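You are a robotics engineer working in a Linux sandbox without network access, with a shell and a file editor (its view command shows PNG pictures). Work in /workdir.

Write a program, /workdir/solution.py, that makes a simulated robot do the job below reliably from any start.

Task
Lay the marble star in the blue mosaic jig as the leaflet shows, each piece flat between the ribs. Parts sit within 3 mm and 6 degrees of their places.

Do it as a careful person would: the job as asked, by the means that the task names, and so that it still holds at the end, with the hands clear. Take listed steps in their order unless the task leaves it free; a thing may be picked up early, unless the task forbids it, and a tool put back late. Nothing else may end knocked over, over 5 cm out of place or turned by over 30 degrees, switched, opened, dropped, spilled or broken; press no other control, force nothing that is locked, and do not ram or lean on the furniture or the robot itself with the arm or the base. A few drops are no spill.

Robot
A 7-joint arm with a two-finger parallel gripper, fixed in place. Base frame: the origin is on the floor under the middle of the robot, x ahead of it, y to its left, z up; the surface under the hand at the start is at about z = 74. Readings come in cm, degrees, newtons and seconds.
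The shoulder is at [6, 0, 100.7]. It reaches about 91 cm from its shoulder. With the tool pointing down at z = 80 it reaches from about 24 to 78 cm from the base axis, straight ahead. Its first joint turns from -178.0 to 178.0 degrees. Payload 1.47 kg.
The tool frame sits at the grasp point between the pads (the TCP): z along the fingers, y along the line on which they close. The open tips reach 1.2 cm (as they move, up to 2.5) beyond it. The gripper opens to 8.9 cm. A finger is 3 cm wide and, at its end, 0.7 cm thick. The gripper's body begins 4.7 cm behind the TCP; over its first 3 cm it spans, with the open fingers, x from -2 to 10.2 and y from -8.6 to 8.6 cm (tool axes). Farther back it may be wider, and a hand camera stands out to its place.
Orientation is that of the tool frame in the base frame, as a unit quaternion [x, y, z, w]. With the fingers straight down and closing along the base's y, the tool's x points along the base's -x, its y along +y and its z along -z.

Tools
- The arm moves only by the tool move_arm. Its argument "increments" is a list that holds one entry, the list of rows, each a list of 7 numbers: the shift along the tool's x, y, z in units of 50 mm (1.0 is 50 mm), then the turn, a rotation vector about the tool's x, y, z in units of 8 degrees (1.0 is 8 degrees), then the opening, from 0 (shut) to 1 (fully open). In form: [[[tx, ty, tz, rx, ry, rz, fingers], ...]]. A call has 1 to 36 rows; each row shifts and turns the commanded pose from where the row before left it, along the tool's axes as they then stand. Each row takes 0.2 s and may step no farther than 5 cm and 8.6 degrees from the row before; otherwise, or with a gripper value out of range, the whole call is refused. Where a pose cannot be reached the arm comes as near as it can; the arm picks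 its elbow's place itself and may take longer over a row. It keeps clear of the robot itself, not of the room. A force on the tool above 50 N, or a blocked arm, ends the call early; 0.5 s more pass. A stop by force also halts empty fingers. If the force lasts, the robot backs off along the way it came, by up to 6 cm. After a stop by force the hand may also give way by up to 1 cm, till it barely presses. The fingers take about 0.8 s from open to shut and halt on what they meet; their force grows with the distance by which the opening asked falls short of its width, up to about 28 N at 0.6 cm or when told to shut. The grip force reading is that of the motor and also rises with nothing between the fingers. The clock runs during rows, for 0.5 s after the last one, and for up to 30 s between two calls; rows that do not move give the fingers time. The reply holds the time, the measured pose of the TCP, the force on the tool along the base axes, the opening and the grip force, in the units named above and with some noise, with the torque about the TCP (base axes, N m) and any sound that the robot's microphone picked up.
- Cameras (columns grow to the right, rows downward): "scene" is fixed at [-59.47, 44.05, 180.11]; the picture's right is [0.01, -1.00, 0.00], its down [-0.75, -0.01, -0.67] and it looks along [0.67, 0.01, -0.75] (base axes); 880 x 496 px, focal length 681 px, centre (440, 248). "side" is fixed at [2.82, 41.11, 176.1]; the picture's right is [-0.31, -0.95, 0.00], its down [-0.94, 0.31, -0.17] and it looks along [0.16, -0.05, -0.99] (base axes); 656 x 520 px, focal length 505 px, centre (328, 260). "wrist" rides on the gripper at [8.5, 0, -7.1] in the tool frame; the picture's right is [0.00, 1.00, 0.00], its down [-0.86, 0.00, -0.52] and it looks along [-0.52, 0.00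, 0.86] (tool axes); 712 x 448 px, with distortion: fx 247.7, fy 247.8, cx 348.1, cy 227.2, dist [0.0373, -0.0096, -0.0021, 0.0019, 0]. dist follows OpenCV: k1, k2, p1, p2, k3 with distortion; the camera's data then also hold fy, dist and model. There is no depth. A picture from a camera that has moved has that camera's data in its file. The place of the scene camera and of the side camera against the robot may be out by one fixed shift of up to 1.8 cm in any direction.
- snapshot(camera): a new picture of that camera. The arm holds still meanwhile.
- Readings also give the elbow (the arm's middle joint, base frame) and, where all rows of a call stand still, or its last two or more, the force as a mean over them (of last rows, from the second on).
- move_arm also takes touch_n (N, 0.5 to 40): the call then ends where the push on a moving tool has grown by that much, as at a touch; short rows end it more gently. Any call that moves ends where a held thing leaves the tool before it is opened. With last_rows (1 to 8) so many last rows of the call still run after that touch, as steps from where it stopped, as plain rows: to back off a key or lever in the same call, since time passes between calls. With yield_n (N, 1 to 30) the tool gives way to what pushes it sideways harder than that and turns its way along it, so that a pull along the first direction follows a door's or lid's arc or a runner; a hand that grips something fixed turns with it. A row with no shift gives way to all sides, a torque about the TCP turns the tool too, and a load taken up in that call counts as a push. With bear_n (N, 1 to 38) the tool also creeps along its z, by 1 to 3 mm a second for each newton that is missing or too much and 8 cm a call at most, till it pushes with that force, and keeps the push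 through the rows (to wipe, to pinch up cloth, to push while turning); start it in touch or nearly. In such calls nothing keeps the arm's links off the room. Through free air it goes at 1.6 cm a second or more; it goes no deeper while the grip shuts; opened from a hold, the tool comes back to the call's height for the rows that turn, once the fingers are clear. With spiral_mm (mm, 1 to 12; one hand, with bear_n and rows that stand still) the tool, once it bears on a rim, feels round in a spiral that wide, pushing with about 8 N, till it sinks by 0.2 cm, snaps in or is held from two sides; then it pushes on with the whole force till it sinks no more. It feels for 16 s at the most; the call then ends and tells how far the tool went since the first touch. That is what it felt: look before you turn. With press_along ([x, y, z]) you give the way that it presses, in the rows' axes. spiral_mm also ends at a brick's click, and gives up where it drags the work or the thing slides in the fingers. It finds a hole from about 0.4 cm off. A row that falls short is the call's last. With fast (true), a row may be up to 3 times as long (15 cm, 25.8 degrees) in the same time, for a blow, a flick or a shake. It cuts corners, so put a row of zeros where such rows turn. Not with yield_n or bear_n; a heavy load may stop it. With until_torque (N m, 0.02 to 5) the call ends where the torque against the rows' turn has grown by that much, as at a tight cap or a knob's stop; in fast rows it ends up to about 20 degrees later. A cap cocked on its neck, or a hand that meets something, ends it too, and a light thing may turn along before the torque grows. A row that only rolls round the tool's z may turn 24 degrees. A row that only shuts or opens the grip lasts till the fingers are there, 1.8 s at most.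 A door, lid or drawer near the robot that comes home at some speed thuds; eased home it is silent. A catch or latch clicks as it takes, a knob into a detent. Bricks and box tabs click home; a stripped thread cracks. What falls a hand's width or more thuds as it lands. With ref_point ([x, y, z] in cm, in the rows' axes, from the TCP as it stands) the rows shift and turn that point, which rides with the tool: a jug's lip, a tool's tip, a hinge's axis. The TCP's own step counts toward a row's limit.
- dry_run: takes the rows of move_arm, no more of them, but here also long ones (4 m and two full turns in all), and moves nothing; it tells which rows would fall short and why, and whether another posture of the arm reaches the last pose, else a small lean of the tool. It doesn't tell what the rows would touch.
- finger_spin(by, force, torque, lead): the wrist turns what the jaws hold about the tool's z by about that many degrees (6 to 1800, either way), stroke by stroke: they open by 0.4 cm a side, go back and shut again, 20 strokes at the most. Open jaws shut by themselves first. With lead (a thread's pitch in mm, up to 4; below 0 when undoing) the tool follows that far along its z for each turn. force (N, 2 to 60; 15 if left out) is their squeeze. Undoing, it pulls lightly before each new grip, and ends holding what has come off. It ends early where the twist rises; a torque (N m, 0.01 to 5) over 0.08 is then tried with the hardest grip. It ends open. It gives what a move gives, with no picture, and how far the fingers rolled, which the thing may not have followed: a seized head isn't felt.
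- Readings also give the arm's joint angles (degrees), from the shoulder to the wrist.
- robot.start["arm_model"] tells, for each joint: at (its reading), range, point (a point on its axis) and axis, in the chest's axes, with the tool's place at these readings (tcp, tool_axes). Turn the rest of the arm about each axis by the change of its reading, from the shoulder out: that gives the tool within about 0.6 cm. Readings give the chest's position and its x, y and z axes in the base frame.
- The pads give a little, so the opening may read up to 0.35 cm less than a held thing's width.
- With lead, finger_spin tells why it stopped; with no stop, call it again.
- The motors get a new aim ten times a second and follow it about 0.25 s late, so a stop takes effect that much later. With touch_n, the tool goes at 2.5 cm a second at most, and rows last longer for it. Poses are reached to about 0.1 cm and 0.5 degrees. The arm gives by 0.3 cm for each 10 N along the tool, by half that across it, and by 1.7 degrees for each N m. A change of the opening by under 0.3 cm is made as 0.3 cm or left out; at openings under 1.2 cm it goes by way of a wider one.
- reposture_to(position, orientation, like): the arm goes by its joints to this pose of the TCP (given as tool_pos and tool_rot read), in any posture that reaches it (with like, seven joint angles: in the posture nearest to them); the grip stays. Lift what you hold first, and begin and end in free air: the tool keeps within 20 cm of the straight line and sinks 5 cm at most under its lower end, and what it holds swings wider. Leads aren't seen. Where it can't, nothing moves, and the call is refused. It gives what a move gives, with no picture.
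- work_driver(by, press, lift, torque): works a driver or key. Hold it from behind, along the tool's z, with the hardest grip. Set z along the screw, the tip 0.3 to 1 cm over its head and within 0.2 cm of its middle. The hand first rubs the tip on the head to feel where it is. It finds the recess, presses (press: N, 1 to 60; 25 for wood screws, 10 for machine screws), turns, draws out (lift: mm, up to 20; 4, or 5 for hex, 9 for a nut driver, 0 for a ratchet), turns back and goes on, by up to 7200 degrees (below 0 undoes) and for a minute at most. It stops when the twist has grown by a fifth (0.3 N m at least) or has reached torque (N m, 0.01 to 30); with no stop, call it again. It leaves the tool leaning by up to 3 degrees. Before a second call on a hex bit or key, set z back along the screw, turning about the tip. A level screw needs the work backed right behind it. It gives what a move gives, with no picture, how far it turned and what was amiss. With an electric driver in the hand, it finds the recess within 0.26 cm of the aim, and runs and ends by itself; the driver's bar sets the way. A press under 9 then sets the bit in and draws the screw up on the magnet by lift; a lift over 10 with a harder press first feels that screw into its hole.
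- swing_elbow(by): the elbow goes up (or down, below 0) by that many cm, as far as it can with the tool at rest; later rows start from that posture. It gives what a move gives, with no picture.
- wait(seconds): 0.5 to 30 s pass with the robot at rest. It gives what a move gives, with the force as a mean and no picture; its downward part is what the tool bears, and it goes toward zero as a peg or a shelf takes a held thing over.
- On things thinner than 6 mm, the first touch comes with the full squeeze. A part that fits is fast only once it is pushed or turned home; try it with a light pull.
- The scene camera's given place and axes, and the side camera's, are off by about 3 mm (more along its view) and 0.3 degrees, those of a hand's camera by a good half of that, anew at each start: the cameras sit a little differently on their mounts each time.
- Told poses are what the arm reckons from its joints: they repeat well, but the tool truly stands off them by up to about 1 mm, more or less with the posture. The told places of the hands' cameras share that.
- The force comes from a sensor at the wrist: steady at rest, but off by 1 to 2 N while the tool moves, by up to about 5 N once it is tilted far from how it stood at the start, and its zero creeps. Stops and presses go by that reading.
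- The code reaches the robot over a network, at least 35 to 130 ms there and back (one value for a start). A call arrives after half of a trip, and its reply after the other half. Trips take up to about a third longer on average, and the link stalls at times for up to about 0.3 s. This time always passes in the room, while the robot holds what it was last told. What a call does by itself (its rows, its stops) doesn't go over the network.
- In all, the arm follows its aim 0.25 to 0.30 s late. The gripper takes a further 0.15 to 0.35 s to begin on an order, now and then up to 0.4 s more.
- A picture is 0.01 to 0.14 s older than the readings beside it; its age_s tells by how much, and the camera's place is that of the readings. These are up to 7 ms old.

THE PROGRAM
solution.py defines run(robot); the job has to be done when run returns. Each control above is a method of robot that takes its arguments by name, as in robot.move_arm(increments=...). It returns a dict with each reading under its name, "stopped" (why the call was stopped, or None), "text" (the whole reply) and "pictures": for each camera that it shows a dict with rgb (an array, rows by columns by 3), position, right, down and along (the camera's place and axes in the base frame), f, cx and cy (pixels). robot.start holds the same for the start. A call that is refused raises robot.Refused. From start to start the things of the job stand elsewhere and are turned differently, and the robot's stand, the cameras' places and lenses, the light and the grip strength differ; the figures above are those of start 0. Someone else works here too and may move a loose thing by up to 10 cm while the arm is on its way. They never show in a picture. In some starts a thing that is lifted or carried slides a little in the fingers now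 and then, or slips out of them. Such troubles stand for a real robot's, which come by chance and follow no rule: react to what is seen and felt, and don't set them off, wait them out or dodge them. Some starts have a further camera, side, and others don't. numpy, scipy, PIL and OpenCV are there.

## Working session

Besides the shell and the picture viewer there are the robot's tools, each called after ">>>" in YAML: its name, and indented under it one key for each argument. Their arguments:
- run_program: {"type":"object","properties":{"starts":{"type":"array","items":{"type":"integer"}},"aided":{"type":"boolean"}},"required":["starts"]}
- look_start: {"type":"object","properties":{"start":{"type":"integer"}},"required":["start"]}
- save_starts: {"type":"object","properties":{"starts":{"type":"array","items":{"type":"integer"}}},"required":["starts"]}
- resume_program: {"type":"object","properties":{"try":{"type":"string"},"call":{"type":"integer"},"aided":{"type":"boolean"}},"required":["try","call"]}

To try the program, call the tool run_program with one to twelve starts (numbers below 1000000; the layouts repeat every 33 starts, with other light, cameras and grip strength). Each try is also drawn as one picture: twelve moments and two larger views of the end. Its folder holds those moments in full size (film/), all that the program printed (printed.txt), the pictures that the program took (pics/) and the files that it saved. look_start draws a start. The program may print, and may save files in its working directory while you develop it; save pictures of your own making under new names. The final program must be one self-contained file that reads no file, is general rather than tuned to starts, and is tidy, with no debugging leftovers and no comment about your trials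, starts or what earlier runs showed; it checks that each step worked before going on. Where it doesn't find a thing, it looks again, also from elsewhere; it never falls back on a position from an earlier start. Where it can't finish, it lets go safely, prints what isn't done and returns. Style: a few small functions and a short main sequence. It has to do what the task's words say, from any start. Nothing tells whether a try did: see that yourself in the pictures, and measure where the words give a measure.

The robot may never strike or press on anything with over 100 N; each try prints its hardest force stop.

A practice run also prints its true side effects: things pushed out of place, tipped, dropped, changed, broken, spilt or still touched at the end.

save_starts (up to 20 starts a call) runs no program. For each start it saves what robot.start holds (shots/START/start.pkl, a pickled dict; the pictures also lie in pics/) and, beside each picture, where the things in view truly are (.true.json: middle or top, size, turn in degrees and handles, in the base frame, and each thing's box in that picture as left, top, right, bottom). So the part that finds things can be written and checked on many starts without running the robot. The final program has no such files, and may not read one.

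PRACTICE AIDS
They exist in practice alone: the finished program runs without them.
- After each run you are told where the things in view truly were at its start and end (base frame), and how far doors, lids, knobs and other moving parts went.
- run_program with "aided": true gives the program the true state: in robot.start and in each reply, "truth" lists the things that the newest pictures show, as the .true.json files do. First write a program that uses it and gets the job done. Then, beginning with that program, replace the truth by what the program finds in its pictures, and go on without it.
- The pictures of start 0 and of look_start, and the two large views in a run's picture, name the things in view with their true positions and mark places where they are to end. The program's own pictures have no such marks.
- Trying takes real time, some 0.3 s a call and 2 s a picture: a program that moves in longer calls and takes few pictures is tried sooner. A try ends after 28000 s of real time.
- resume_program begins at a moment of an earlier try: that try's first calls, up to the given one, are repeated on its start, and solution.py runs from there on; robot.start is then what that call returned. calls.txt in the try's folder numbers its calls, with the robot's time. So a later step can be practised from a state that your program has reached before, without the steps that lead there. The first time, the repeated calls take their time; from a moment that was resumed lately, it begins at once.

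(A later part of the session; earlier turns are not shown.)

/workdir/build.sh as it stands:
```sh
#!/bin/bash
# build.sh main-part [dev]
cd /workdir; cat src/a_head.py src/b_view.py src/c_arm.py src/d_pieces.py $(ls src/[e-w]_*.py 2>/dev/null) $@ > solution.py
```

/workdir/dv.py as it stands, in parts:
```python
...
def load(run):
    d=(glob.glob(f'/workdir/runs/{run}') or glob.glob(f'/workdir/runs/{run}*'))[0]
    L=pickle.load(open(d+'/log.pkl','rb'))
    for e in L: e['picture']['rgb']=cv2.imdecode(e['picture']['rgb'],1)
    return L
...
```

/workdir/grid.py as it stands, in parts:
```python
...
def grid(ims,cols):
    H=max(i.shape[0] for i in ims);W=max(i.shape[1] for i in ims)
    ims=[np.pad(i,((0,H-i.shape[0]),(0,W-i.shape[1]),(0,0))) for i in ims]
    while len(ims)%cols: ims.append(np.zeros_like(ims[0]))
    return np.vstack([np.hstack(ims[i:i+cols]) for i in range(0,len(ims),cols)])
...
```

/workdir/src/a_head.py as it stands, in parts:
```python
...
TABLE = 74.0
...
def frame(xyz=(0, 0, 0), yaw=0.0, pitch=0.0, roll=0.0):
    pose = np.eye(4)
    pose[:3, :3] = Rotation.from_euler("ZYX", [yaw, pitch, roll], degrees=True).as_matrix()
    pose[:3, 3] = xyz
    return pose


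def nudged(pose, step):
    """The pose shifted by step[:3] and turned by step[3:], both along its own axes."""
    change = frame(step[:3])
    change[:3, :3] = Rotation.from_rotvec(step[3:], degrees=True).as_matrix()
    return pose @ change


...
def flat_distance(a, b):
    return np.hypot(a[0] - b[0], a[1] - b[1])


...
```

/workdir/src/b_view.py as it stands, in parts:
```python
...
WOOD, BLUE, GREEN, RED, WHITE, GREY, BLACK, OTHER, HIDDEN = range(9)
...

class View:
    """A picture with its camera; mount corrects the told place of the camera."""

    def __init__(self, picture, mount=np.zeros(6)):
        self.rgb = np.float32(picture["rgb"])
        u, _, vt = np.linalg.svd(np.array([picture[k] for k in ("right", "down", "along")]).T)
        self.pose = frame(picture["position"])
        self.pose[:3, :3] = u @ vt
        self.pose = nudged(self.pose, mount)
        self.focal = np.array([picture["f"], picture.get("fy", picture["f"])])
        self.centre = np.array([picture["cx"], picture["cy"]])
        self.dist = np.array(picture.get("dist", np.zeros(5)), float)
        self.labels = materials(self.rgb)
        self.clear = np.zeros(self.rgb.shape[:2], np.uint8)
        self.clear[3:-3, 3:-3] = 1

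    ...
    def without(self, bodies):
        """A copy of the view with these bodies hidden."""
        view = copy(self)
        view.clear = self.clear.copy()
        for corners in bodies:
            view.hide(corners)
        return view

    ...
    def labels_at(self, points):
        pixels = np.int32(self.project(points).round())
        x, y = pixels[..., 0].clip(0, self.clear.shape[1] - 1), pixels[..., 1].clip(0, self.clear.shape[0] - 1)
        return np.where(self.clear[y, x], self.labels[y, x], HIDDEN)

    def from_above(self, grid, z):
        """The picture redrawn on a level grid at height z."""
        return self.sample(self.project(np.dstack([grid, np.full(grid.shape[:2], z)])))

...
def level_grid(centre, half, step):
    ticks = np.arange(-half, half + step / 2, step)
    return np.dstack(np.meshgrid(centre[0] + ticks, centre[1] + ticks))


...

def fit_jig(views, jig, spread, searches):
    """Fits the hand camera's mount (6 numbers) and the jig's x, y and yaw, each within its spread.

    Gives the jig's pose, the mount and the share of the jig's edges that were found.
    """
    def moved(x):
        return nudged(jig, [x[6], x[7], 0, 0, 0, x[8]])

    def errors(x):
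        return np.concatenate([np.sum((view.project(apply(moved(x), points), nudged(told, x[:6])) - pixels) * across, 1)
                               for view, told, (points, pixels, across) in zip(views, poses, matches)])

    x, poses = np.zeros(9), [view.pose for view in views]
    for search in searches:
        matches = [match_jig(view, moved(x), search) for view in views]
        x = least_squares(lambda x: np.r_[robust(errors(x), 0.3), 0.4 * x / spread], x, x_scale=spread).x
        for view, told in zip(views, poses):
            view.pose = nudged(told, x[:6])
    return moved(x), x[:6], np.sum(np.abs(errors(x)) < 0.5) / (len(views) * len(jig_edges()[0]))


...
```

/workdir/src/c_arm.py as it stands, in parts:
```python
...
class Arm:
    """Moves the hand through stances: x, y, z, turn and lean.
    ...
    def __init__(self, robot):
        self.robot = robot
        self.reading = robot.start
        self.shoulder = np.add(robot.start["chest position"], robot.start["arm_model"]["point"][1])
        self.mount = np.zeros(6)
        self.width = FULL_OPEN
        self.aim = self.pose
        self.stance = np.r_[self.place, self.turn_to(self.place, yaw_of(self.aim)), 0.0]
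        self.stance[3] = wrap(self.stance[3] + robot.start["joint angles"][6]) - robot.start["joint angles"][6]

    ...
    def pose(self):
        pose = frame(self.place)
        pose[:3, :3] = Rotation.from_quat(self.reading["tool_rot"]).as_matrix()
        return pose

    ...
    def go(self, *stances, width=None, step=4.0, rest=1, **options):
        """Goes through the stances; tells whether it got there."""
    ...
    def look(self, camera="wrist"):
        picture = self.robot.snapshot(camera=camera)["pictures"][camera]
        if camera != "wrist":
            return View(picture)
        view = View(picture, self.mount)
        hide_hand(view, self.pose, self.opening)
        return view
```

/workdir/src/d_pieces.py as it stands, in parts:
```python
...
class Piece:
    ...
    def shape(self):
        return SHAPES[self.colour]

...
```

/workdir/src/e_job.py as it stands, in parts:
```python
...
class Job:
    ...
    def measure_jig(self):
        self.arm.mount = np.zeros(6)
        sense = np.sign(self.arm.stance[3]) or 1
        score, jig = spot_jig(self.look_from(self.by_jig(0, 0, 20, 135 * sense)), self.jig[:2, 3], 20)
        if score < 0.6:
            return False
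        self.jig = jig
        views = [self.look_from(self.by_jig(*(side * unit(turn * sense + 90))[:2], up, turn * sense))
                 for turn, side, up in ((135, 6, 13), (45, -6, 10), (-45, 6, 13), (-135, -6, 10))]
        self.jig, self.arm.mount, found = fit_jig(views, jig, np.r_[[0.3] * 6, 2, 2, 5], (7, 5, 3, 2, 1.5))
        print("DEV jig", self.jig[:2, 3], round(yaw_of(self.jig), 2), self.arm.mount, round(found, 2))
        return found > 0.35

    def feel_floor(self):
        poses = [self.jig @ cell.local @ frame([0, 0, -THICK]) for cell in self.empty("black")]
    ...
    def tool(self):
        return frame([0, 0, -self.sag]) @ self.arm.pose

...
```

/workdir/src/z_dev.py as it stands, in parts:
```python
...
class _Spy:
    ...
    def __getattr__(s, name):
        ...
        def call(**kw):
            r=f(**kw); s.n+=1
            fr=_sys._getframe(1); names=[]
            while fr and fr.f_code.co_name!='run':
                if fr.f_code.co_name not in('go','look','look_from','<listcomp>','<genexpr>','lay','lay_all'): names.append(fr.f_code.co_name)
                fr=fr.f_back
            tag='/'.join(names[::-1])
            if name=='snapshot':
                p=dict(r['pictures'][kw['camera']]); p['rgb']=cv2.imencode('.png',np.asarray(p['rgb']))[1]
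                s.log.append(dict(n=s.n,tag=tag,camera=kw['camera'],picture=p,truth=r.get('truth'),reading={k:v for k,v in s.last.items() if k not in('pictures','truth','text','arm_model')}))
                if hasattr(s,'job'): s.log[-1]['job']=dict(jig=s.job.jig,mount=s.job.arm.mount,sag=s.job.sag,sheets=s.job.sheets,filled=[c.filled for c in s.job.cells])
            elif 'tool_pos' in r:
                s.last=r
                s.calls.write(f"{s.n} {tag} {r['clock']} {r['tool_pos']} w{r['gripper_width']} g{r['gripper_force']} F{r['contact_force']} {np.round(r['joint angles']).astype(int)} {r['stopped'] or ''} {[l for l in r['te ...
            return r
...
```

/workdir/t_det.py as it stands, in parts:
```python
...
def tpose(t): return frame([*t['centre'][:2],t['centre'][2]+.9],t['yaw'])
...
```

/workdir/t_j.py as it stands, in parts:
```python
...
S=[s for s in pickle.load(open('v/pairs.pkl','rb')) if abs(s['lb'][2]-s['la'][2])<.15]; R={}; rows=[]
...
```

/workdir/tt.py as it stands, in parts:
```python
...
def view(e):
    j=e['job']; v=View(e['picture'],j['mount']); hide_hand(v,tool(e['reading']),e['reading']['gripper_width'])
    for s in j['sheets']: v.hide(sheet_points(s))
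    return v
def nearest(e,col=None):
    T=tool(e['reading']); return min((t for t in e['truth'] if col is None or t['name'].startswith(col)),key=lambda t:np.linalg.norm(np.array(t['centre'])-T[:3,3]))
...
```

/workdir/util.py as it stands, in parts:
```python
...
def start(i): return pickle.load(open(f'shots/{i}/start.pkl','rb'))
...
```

```bash
cd /workdir && cat >> t_j.py <<'EOF'
for s,r in zip(S,R):
    if abs(np.nanmean(r[[0,2]])-np.nanmean(r[[3,5]]))>.13 or abs(r[7])>.17: print(s['run'],s['a']['n'],s['col'][0],r[:-1],'la-lb',s['la']-s['lb'],'F',s['a']['reading']['contact_force'],round(flat_distance(s['a']['reading']['tool_pos'],(6,0))))
# told camera against told tool
for s in S[:200:14]:
    print([ (np.linalg.inv(tool(s[k]['reading']))@View(s[k]['picture']).pose)[:3,3].round(2) for k in 'xab'],[s[k]['picture'].get('age_s') for k in 'ab'])
EOF
python t_j.py | tail -n +23
```

```text
009_start5 [ 0.01  0.08  0.01  0.02  0.04 -0.02  0.05  0.04 -0.04] [0.06 0.1  0.05 0.08]
008_start23 43 g [-0.2  -0.07 -0.11 -0.06  0.01 -0.01 -0.16 -0.18  0.01] la-lb [-0.14  0.04  0.02] F [-0.1, 0.1, 0.1] 67
008_start23 110 g [-0.21 -0.09 -0.19 -0.09  0.05 -0.07 -0.15 -0.21 -0.06] la-lb [-0.17  0.08  0.03] F [0.4, 0.3, -0.3] 67
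008_start23 411 w [-0.19 -0.08 -0.24 -0.11 -0.03 -0.18 -0.06 -0.26 -0.1 ] la-lb [-0.03  0.13 -0.07] F [-0.5, 1.2, -0.2] 55
008_start23 445 w [-0.24 -0.11 -0.04  0.    0.02 -0.11 -0.1  -0.18  0.07] la-lb [-0.15 -0.02 -0.04] F [-0.7, 1.0, -0.2] 65
008_start23 477 w [0.19 0.11 0.24 0.07 0.17 0.12 0.22 0.21 0.05] la-lb [ 0.13 -0.08 -0.02] F [-0.4, 1.4, -0.1] 34
008_start31 274 w [ 0.07  0.08  0.15 -0.03  0.07 -0.11  0.11  0.11 -0.04] la-lb [ 0.   -0.03  0.05] F [0.2, -0.1, -0.4] 37
009_start23 96 g [-0.21 -0.06 -0.19 -0.11  0.11 -0.01 -0.11 -0.15  0.06] la-lb [-0.15 -0.14 -0.05] F [0.3, 0.1, 2.0] 68
009_start23 116 r [ 0.04  0.07  0.06 -0.05 -0.08 -0.12  0.24  0.07 -0.02] la-lb [-0.    0.01  0.02] F [0.4, 0.2, -0.2] 55
009_start23 255 w [ 0.13  0.22  0.16 -0.02  0.08  0.03  0.18  0.15  0.04] la-lb [ 0.06 -0.07 -0.04] F [-0.5, 0.5, -0.3] 34
009_start3 244 b [-0.16 -0.05 -0.14  0.06  0.16  0.1  -0.14 -0.17  0.05] la-lb [-0.03  0.1  -0.04] F [0.2, -0.9, 0.0] 63
009_start3 289 b [ 0.1  -0.12 -0.18 -0.08 -0.1  -0.   -0.23 -0.27  0.01] la-lb [-0.21 -0.12 -0.01] F [0.5, -0.3, 0.0] 37
009_start4 94 r [-0.22 -0.1  -0.23 -0.1   0.02 -0.04 -0.02 -0.13  0.  ] la-lb [-0.04 -0.1   0.02] F [-0.1, 1.5, 3.0] 44
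009_start4 289 b [ 0.08  0.02  0.12 -0.04 -0.02 -0.13  0.15  0.07 -0.06] la-lb [0.09 0.03 0.08] F [0.1, 0.4, 0.7] 66
009_start4 304 b [-0.15 -0.09 -0.16 -0.05 -0.05  0.01 -0.22 -0.22  0.06] la-lb [-0.1   0.13 -0.04] F [-0.8, 0.0, 1.2] 65
009_start5 150 r [ 0.07  0.06  0.08  0.03  0.16  0.05  0.24  0.19 -0.05] la-lb [0.11 0.05 0.02] F [0.6, 0.2, 0.3] 69
[array([ 8.53,  0.04, -7.13]), array([ 8.51,  0.07, -7.12]), array([ 8.45,  0.07, -7.16])] [0.096, 0.098]
[array([ 8.49,  0.02, -7.12]), array([ 8.42,  0.04, -7.12]), array([ 8.42,  0.01, -7.1 ])] [0.094, 0.085]
[array([ 8.52,  0.08, -7.18]), array([ 8.54,  0.09, -7.12]), array([ 8.56,  0.08, -7.14])] [0.117, 0.136]
[array([ 8.48,  0.1 , -7.13]), array([ 8.61,  0.01, -7.12]), array([ 8.59,  0.05, -7.1 ])] [0.026, 0.037]
[array([ 8.54, -0.11, -7.15]), array([ 8.45, -0.03, -7.17]), array([ 8.55, -0.1 , -7.15])] [0.123, 0.116]
[array([ 8.55, -0.  , -7.1 ]), array([ 8.57,  0.04, -7.11]), array([ 8.55,  0.04, -7.09])] [0.045, 0.04]
[array([ 8.54, -0.07, -7.11]), array([ 8.53, -0.07, -7.14]), array([ 8.59, -0.08, -7.14])] [0.13, 0.125]
[array([ 8.59,  0.  , -7.14]), array([ 8.6 ,  0.06, -7.17]), array([ 8.57,  0.07, -7.17])] [0.128, 0.105]
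[array([ 8.49,  0.14, -7.17]), array([ 8.51,  0.12, -7.15]), array([ 8.6 , -0.06, -7.17])] [0.034, 0.029]
[array([ 8.45, -0.08, -7.12]), array([ 8.48, -0.05, -7.14]), array([ 8.55, -0.1 , -7.14])] [0.034, 0.042]
```

```bash
cd /workdir && cat > src/x_exp4.py <<'EOF'

def run(robot):
    arm = Arm(robot); np.set_printoptions(precision=3, suppress=True)
    def show(tag, r):
        p = r.get("pictures", {}).get("wrist"); keep = arm.reading
        if "tool_pos" in r: arm.reading = r
        print(tag, r.get("clock"), r.get("tool_pos"), r.get("tool_rot"), p and ((np.linalg.inv(arm.pose) @ View(p).pose)[:3, 3], Rotation.from_matrix((np.linalg.inv(arm.pose) @ View(p).pose)[:3, :3]).as_euler("xyz", degrees=True)))
    for st in ([45, 30, 88, 60, 0], [52, 38, 84, -30, 0], [52, 38, 81, -30, 0]):
        arm.go(st); show("move", arm.reading)
        for k in range(3): show("snap", robot.snapshot(camera="wrist"))
        show("wait", robot.wait(seconds=1)); show("snap", robot.snapshot(camera="wrist"))
        arm.go(rest=2); show("rest", arm.reading)
EOF
./build.sh src/x_exp4.py
```

```text
(no output)
```

>>> run_program:
  starts: [4]
  aided: true

```text
start 4: the program ran to its end; ended at 18 s after 21 calls; force stops 0; side effects: none; picture: runs/011_start4/film.png
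truly, at the start (base frame, cm): green marble diamond middle [12.3, 49.6, 74.9], turned 54.0 degrees; red marble diamond middle [20.0, 54.4, 74.9], turned 141.0 degrees; green marble diamond middle [40.7, 34.1, 74.9], turned 36.0 degrees; red marble diamond middle [30.6, 61.2, 74.9], turned 58.0 degrees; green marble diamond middle [53.5, 47.7, 74.9], turned -50.0 degrees; red marble diamond middle [33.4, 24.9, 74.9], turned 60.0 degrees; green marble diamond middle [24.0, 27.4, 74.9], turned 59.0 degrees; red marble diamond middle [19.4, 41.2, 74.9], turned 145.0 degrees; white marble triangle middle [9.7, 57.6, 74.9], turned -26.0 degrees; white marble triangle middle [39.1, 16.0, 74.9], turned -153.0 degrees; white marble triangle middle [23.5, 72.2, 74.9], turned -94.0 degrees; white marble triangle middle [51.8, 29.2, 74.9], turned -53.0 degrees; black marble square middle [1.6, 50.9, 74.9], turned -42.0 degrees; black marble square middle [44.6, 23.5, 74.9], turned -129.0 degrees; black marble square middle [15.1, 65.2, 74.9], turned 14.0 degrees; black marble square middle [59.1, 38.0, 74.9], turned 13.0 degrees
truly, at the end (base frame, cm): red marble diamond middle [20.0, 54.4, 74.9], turned 141.0 degrees; green marble diamond middle [40.7, 34.1, 74.9], turned 36.0 degrees; red marble diamond middle [30.6, 61.2, 74.9], turned 58.0 degrees; green marble diamond middle [53.5, 47.7, 74.9], turned -50.0 degrees; red marble diamond middle [33.4, 24.9, 74.9], turned 60.0 degrees; green marble diamond middle [24.0, 27.4, 74.9], turned 59.0 degrees; red marble diamond middle [19.4, 41.2, 74.9], turned 145.0 degrees; white marble triangle middle [9.7, 57.6, 74.9], turned -26.0 degrees; white marble triangle middle [39.1, 16.0, 74.9], turned -153.0 degrees; white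 marble triangle middle [23.5, 72.2, 74.9], turned -94.0 degrees; white marble triangle middle [51.8, 29.2, 74.9], turned -53.0 degrees; black marble square middle [1.6, 50.9, 74.9], turned -42.0 degrees; black marble square middle [44.6, 23.5, 74.9], turned -129.0 degrees; black marble square middle [15.1, 65.2, 74.9], turned 14.0 degrees; black marble square middle [59.1, 38.0, 74.9], turned 13.0 degrees; red sample bar middle [61.7, 26.6, 74.9], turned -43.0 degrees
move 3.4 [44.95, 29.95, 88.05] [0.659, 0.752, 0.001, 0.001] None
snap None None None (array([ 8.605,  0.01 , -7.132]), array([-31.133,  -0.006,  89.941]))
snap None None None (array([ 8.595,  0.008, -7.132]), array([-31.132,   0.001,  89.889]))
snap None None None (array([ 8.593,  0.018, -7.132]), array([-31.132,   0.005,  89.894]))
wait 5.5 [44.95, 29.95, 88.05] [0.658, 0.753, 0.0, 0.001] None
snap None None None (array([ 8.594,  0.033, -7.143]), array([-31.063,   0.088,  90.043]))
rest 6.7 [44.95, 29.95, 88.05] [0.658, 0.753, 0.0, 0.001] None
move 10.3 [51.98, 38.03, 84.01] [0.996, 0.085, 0.001, 0.001] None
snap None None None (array([ 8.564, -0.087, -7.175]), array([-31.126,  -0.059,  90.036]))
snap None None None (array([ 8.554, -0.089, -7.165]), array([-31.129,  -0.06 ,  90.021]))
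snap None None None (array([ 8.554, -0.089, -7.165]), array([-31.132,  -0.059,  90.014]))
wait 12.4 [51.96, 38.02, 84.03] [0.996, 0.086, 0.001, 0.001] None
snap None None None (array([ 8.576, -0.078, -7.145]), array([-31.134,  -0.06 ,  90.123]))
rest 13.6 [51.97, 38.02, 84.03] [0.996, 0.086, 0.001, 0.001] None
move 14.7 [51.94, 37.98, 80.98] [0.997, 0.081, 0.0, 0.001] None
snap None None None (array([ 8.552, -0.117, -7.162]), array([-31.12 ,  -0.059,  90.062]))
snap None None None (array([ 8.554, -0.127, -7.182]), array([-31.106,  -0.059,  90.056]))
snap None None None (array([ 8.564, -0.125, -7.192]), array([-31.096,  -0.065,  90.053]))
wait 16.8 [51.95, 38.0, 81.02] [0.997, 0.081, 0.0, 0.001] None
snap None None None (array([ 8.551, -0.107, -7.162]), array([-31.096,  -0.072,  90.052]))
rest 18.0 [51.95, 38.0, 81.02] [0.997, 0.081, 0.0, 0.001] None
```

```bash
cd /workdir && ./build.sh src/z_dev.py; sed 's/array//g; s/  */ /g' runs/011*/printed.txt | cut -c1-170
```

```text
move 3.4 [44.95, 29.95, 88.05] [0.659, 0.752, 0.001, 0.001] None
snap None None None (([ 8.605, 0.01 , -7.132]), ([-31.133, -0.006, 89.941]))
snap None None None (([ 8.595, 0.008, -7.132]), ([-31.132, 0.001, 89.889]))
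snap None None None (([ 8.593, 0.018, -7.132]), ([-31.132, 0.005, 89.894]))
wait 5.5 [44.95, 29.95, 88.05] [0.658, 0.753, 0.0, 0.001] None
snap None None None (([ 8.594, 0.033, -7.143]), ([-31.063, 0.088, 90.043]))
rest 6.7 [44.95, 29.95, 88.05] [0.658, 0.753, 0.0, 0.001] None
move 10.3 [51.98, 38.03, 84.01] [0.996, 0.085, 0.001, 0.001] None
snap None None None (([ 8.564, -0.087, -7.175]), ([-31.126, -0.059, 90.036]))
snap None None None (([ 8.554, -0.089, -7.165]), ([-31.129, -0.06 , 90.021]))
snap None None None (([ 8.554, -0.089, -7.165]), ([-31.132, -0.059, 90.014]))
wait 12.4 [51.96, 38.02, 84.03] [0.996, 0.086, 0.001, 0.001] None
snap None None None (([ 8.576, -0.078, -7.145]), ([-31.134, -0.06 , 90.123]))
rest 13.6 [51.97, 38.02, 84.03] [0.996, 0.086, 0.001, 0.001] None
move 14.7 [51.94, 37.98, 80.98] [0.997, 0.081, 0.0, 0.001] None
snap None None None (([ 8.552, -0.117, -7.162]), ([-31.12 , -0.059, 90.062]))
snap None None None (([ 8.554, -0.127, -7.182]), ([-31.106, -0.059, 90.056]))
snap None None None (([ 8.564, -0.125, -7.192]), ([-31.096, -0.065, 90.053]))
wait 16.8 [51.95, 38.0, 81.02] [0.997, 0.081, 0.0, 0.001] None
snap None None None (([ 8.551, -0.107, -7.162]), ([-31.096, -0.072, 90.052]))
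rest 18.0 [51.95, 38.0, 81.02] [0.997, 0.081, 0.0, 0.001] None
```

```bash
cd /workdir && cat > t_k.py <<'EOF'
from tt import *
np.set_printoptions(precision=3)
S=pickle.load(open('v/pairs.pkl','rb')); runs=sorted({s['run'] for s in S}); A=[];B=[]
for r in runs:
    G=[s for s in S if s['run']==r]; E=[s[k] for s in G for k in 'xab']
    loc=np.array([np.linalg.inv(tool(e['reading']))@View(e['picture']).pose for e in E]); M=loc[0].copy(); M[:3,3]=loc[:,:3,3].mean(0); M[:3,:3]=Rotation.from_matrix(loc[:,:3,:3]).mean().as_matrix()
    W=np.array([(View(e['picture']).pose@np.linalg.inv(M))[:3,3]-tool(e['reading'])[:3,3] for e in E])
    print(r,M[:3,3],'local sd',loc[:,:3,3].std(0),'world sd',W.std(0),'rot sd',Rotation.from_matrix(M[:3,:3].T@loc[:,:3,:3]).as_rotvec(degrees=True).std(0))
    a=[];b=[]
    for s in G:
        e=s['b']; p=tpose(nearest(e))[:3,3]; T=tool(e['reading']); C=View(e['picture']).pose@np.linalg.inv(M)
        a.append(np.r_[p-T[:3,3],T[:2,1]]); b.append(np.r_[p-C[:3,3],T[:2,1]])
    for X,out in((a,A),(b,B)):
        X=np.array(X); y=np.sum(X[:,:2]*X[:,3:],1); c=np.linalg.lstsq(np.c_[X[:,3:],np.ones(len(X))],y,rcond=None)[0]; out+=list(y-np.c_[X[:,3:],np.ones(len(X))]@c)
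print('y scatter of held piece: by tool_pos',np.std(A),'by camera',np.std(B))
EOF
python t_k.py
```

```text
008_start0 [ 8.474  0.027 -7.131] local sd [0.053 0.038 0.019] world sd [0.028 0.026 0.02 ] rot sd [0.081 0.046 0.054]
008_start23 [ 8.551  0.003 -7.148] local sd [0.056 0.079 0.017] world sd [0.027 0.039 0.017] rot sd [0.061 0.049 0.039]
008_start31 [ 8.549  0.009 -7.141] local sd [0.061 0.067 0.018] world sd [0.034 0.031 0.018] rot sd [0.054 0.054 0.051]
009_start1 [ 8.489 -0.03  -7.149] local sd [0.061 0.067 0.017] world sd [0.025 0.026 0.017] rot sd [0.08  0.058 0.056]
009_start2 [ 8.526 -0.027 -7.123] local sd [0.055 0.041 0.021] world sd [0.023 0.019 0.018] rot sd [0.048 0.058 0.053]
009_start23 [ 8.538 -0.027 -7.147] local sd [0.059 0.071 0.022] world sd [0.032 0.034 0.021] rot sd [0.068 0.039 0.054]
009_start3 [ 8.546  0.023 -7.155] local sd [0.066 0.074 0.014] world sd [0.034 0.034 0.014] rot sd [0.062 0.039 0.05 ]
009_start4 [ 8.536 -0.031 -7.164] local sd [0.08  0.078 0.021] world sd [0.038 0.034 0.019] rot sd [0.057 0.052 0.057]
009_start5 [ 8.524  0.026 -7.149] local sd [0.062 0.074 0.019] world sd [0.025 0.028 0.018] rot sd [0.05  0.055 0.053]
y scatter of held piece: by tool_pos 0.02543412788024896 by camera 0.02483288053036761
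```

```bash
cd /workdir && cat > ed.py <<'EOF'
def sub(f,a,b,n=1):
    s=open(f).read(); assert s.count(a)>=1,(f,a); assert n==0 or s.count(a)==n,(f,a,s.count(a)); open(f,'w').write(s.replace(a,b))
def between(f,a,b,new):
    s=open(f).read(); i=s.index(a); j=s.index(b,i) if b else len(s); open(f,'w').write(s[:i]+new+s[j:])
A='src/a_head.py'; B='src/b_view.py'; C='src/c_arm.py'; D='src/d_pieces.py'; E='src/e_job.py'
EOF
python - <<'EOF'
from ed import *
between(B,'class View:','        self.focal','''def told_pose(picture):
    u, _, vt = np.linalg.svd(np.array([picture[k] for k in ("right", "down", "along")]).T)
    pose = frame(picture["position"])
    pose[:3, :3] = u @ vt
    return pose


class View:
    """A picture with its camera."""

    def __init__(self, picture, pose):
        self.rgb = np.float32(picture["rgb"])
        self.pose = pose
''')
sub(C,'''        self.mount = np.zeros(6)
''','''        self.camera = np.linalg.inv(self.pose) @ told_pose(robot.start["pictures"]["wrist"])
''')
sub(C,'return View(picture)','return View(picture, told_pose(picture))')
sub(C,'View(picture, self.mount)','View(picture, self.pose @ self.camera)')
sub(E,'''        self.arm.mount = np.zeros(6)
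''','')
sub(E,'self.jig, self.arm.mount, found = fit_jig(views, jig, np.r_[[0.3] * 6, 2, 2, 5], (7, 5, 3, 2, 1.5))','self.jig, mount, found = fit_jig(views, jig)')
sub(E,'''self.arm.mount, round(found, 2))
        return found > 0.35''','''mount, round(found, 2))
        if found > 0.35:
            self.arm.camera = nudged(self.arm.camera, mount)
        return found > 0.35''')
sub(B,'''def fit_jig(views, jig, spread, searches):
    """Fits the hand camera's mount (6 numbers) and the jig's x, y and yaw, each within its spread.

    Gives the jig's pose, the mount and the share''','''def fit_jig(views, jig):
    """Fits a nudge of the hand's camera on its mount (6 numbers) and the jig's x, y and yaw.

    Gives the jig's pose, the nudge and the share''')
sub(B,'''    x, poses = np.zeros(9), [view.pose for view in views]
    for search in searches:''','''    x, spread, poses = np.zeros(9), np.r_[[0.3] * 6, 2, 2, 5], [view.pose for view in views]
    for search in (7, 5, 3, 2, 1.5):''')
sub('src/z_dev.py','mount=s.job.arm.mount','camera=s.job.arm.camera')
sub('tt.py',"v=View(e['picture'],j['mount']);","v=View(e['picture'],tool(e['reading'])@j['camera']);")
EOF
./build.sh src/z_dev.py; cat > conv.py <<'EOF'
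from tt import *
for d in sorted(glob.glob('runs/00[89]*')):
    L=load(d[5:]+'/'); raw=pickle.load(open(d+'/log.pkl','rb')); W=[e for e in L if e['camera']=='wrist']
    cam=np.linalg.inv(tool(W[0]['reading']))@told_pose(W[0]['picture']); G=[e for e in W if 'measure_jig' in e['tag']][-4:]
    for e in G: e['job']['camera']=cam
    jig,mount,found=fit_jig([view(e) for e in G],L[-1]['job']['jig']); print(d,jig[:2,3]-L[-1]['job']['jig'][:2,3],mount,round(found,2))
    for e in raw: e['job'].update(camera=nudged(cam,mount),jig=jig)
    pickle.dump(raw,open(d+'/log.pkl','wb'))
EOF
python conv.py; python t_i.py 008 009; python t_j.py | head -5
```

```text
runs/008_start0 [-0.02  0.04] [0.2  0.01 0.05 0.09 0.02 0.25] 0.8
runs/008_start23 [-0.1  -0.05] [ 0.03 -0.14 -0.09 -0.03  0.24  0.04] 0.7
runs/008_start31 [-0.09 -0.05] [-0.03 -0.1   0.06 -0.27 -0.04  0.03] 0.78
runs/009_start1 [0.1  0.01] [ 0.16 -0.07  0.11 -0.23 -0.19 -0.14] 0.72
runs/009_start2 [ 0.02 -0.05] [-0.09  0.05  0.01 -0.04 -0.14  0.08] 0.71
runs/009_start23 [-0.1  -0.05] [ 0.03 -0.13 -0.09 -0.07  0.28  0.05] 0.66
runs/009_start3 [-0.09  0.06] [-0.11 -0.27 -0.07 -0.09 -0.02  0.36] 0.72
runs/009_start4 [-0.04 -0.11] [ 0.1   0.04  0.13  0.14 -0.2  -0.09] 0.77
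runs/009_start5 [-0.09 -0.05] [-0.19 -0.26 -0.13 -0.07 -0.13  0.02] 0.66
137
check foot top far | sight foot top far | along check dz
g [ 0.    0.04  0.02 -0.01  0.06  0.02  0.08  0.06 -0.01] [0.05 0.07 0.05 0.04 0.1  0.05 0.09 0.08 0.05]
r [-0.01  0.06  0.02  0.02  0.05 -0.01  0.09  0.06 -0.01] [0.06 0.07 0.07 0.05 0.08 0.08 0.11 0.09 0.05]
w [ 0.    0.12 -0.04  0.03  0.04 -0.04 -0.    0.01  0.  ] [0.05 0.06 0.07 0.05 0.09 0.07 0.12 0.1  0.05]
b [-0.03  0.05  0.01 -0.02 -0.   -0.03  0.01 -0.04 -0.  ] [0.05 0.05 0.05 0.05 0.07 0.07 0.1  0.09 0.05]Traceback (most recent call last):
  File "/workdir/t_j.py", line 22, in <module>
    print([ (np.linalg.inv(tool(s[k]['reading']))@View(s[k]['picture']).pose)[:3,3].round(2) for k in 'xab'],[s[k]['picture'].get('age_s') for k in 'ab'])
                                                  ~~~~^^^^^^^^^^^^^^^^^
TypeError: View.__init__() missing 1 required positional argument: 'pose'
```

```bash
cd /workdir && python - <<'EOF'
from tt import *
ims=[]
for run in ('009_start1/','009_start3/','009_start4/','009_start23/'):
    L=load(run); G=[e for e in L if 'survey' in e['tag']][:3]; J=L[-1]['job']['jig']
    V=[view(e).without(map(sheet_points,L[-1]['job']['sheets'])) for e in G]; g=level_grid(J[:2,3],50,.25); P=np.dstack([g,np.full(g.shape[:2],TABLE)])
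    bare=np.any([v.labels_at(P)==WOOD for v in V],0); im=np.zeros((*g.shape[:2],3),np.uint8)
    for v in V[::-1]:
        rgb,c=v.from_above(g,TABLE); im[c]=rgb.clip(0,255)[c][:,::-1]
    b=np.uint8(np.dstack([bare*200]*3)); r=np.hypot(g[...,0]-6,g[...,1]); b[(abs(r-30)<.2)|(abs(r-64)<.2)]=(0,0,255)
    ims+=[im[::-1].copy(),b[::-1].copy()]
cv2.imwrite('v/a.png',grid(ims,4))
EOF
```

```text
(no output)
```

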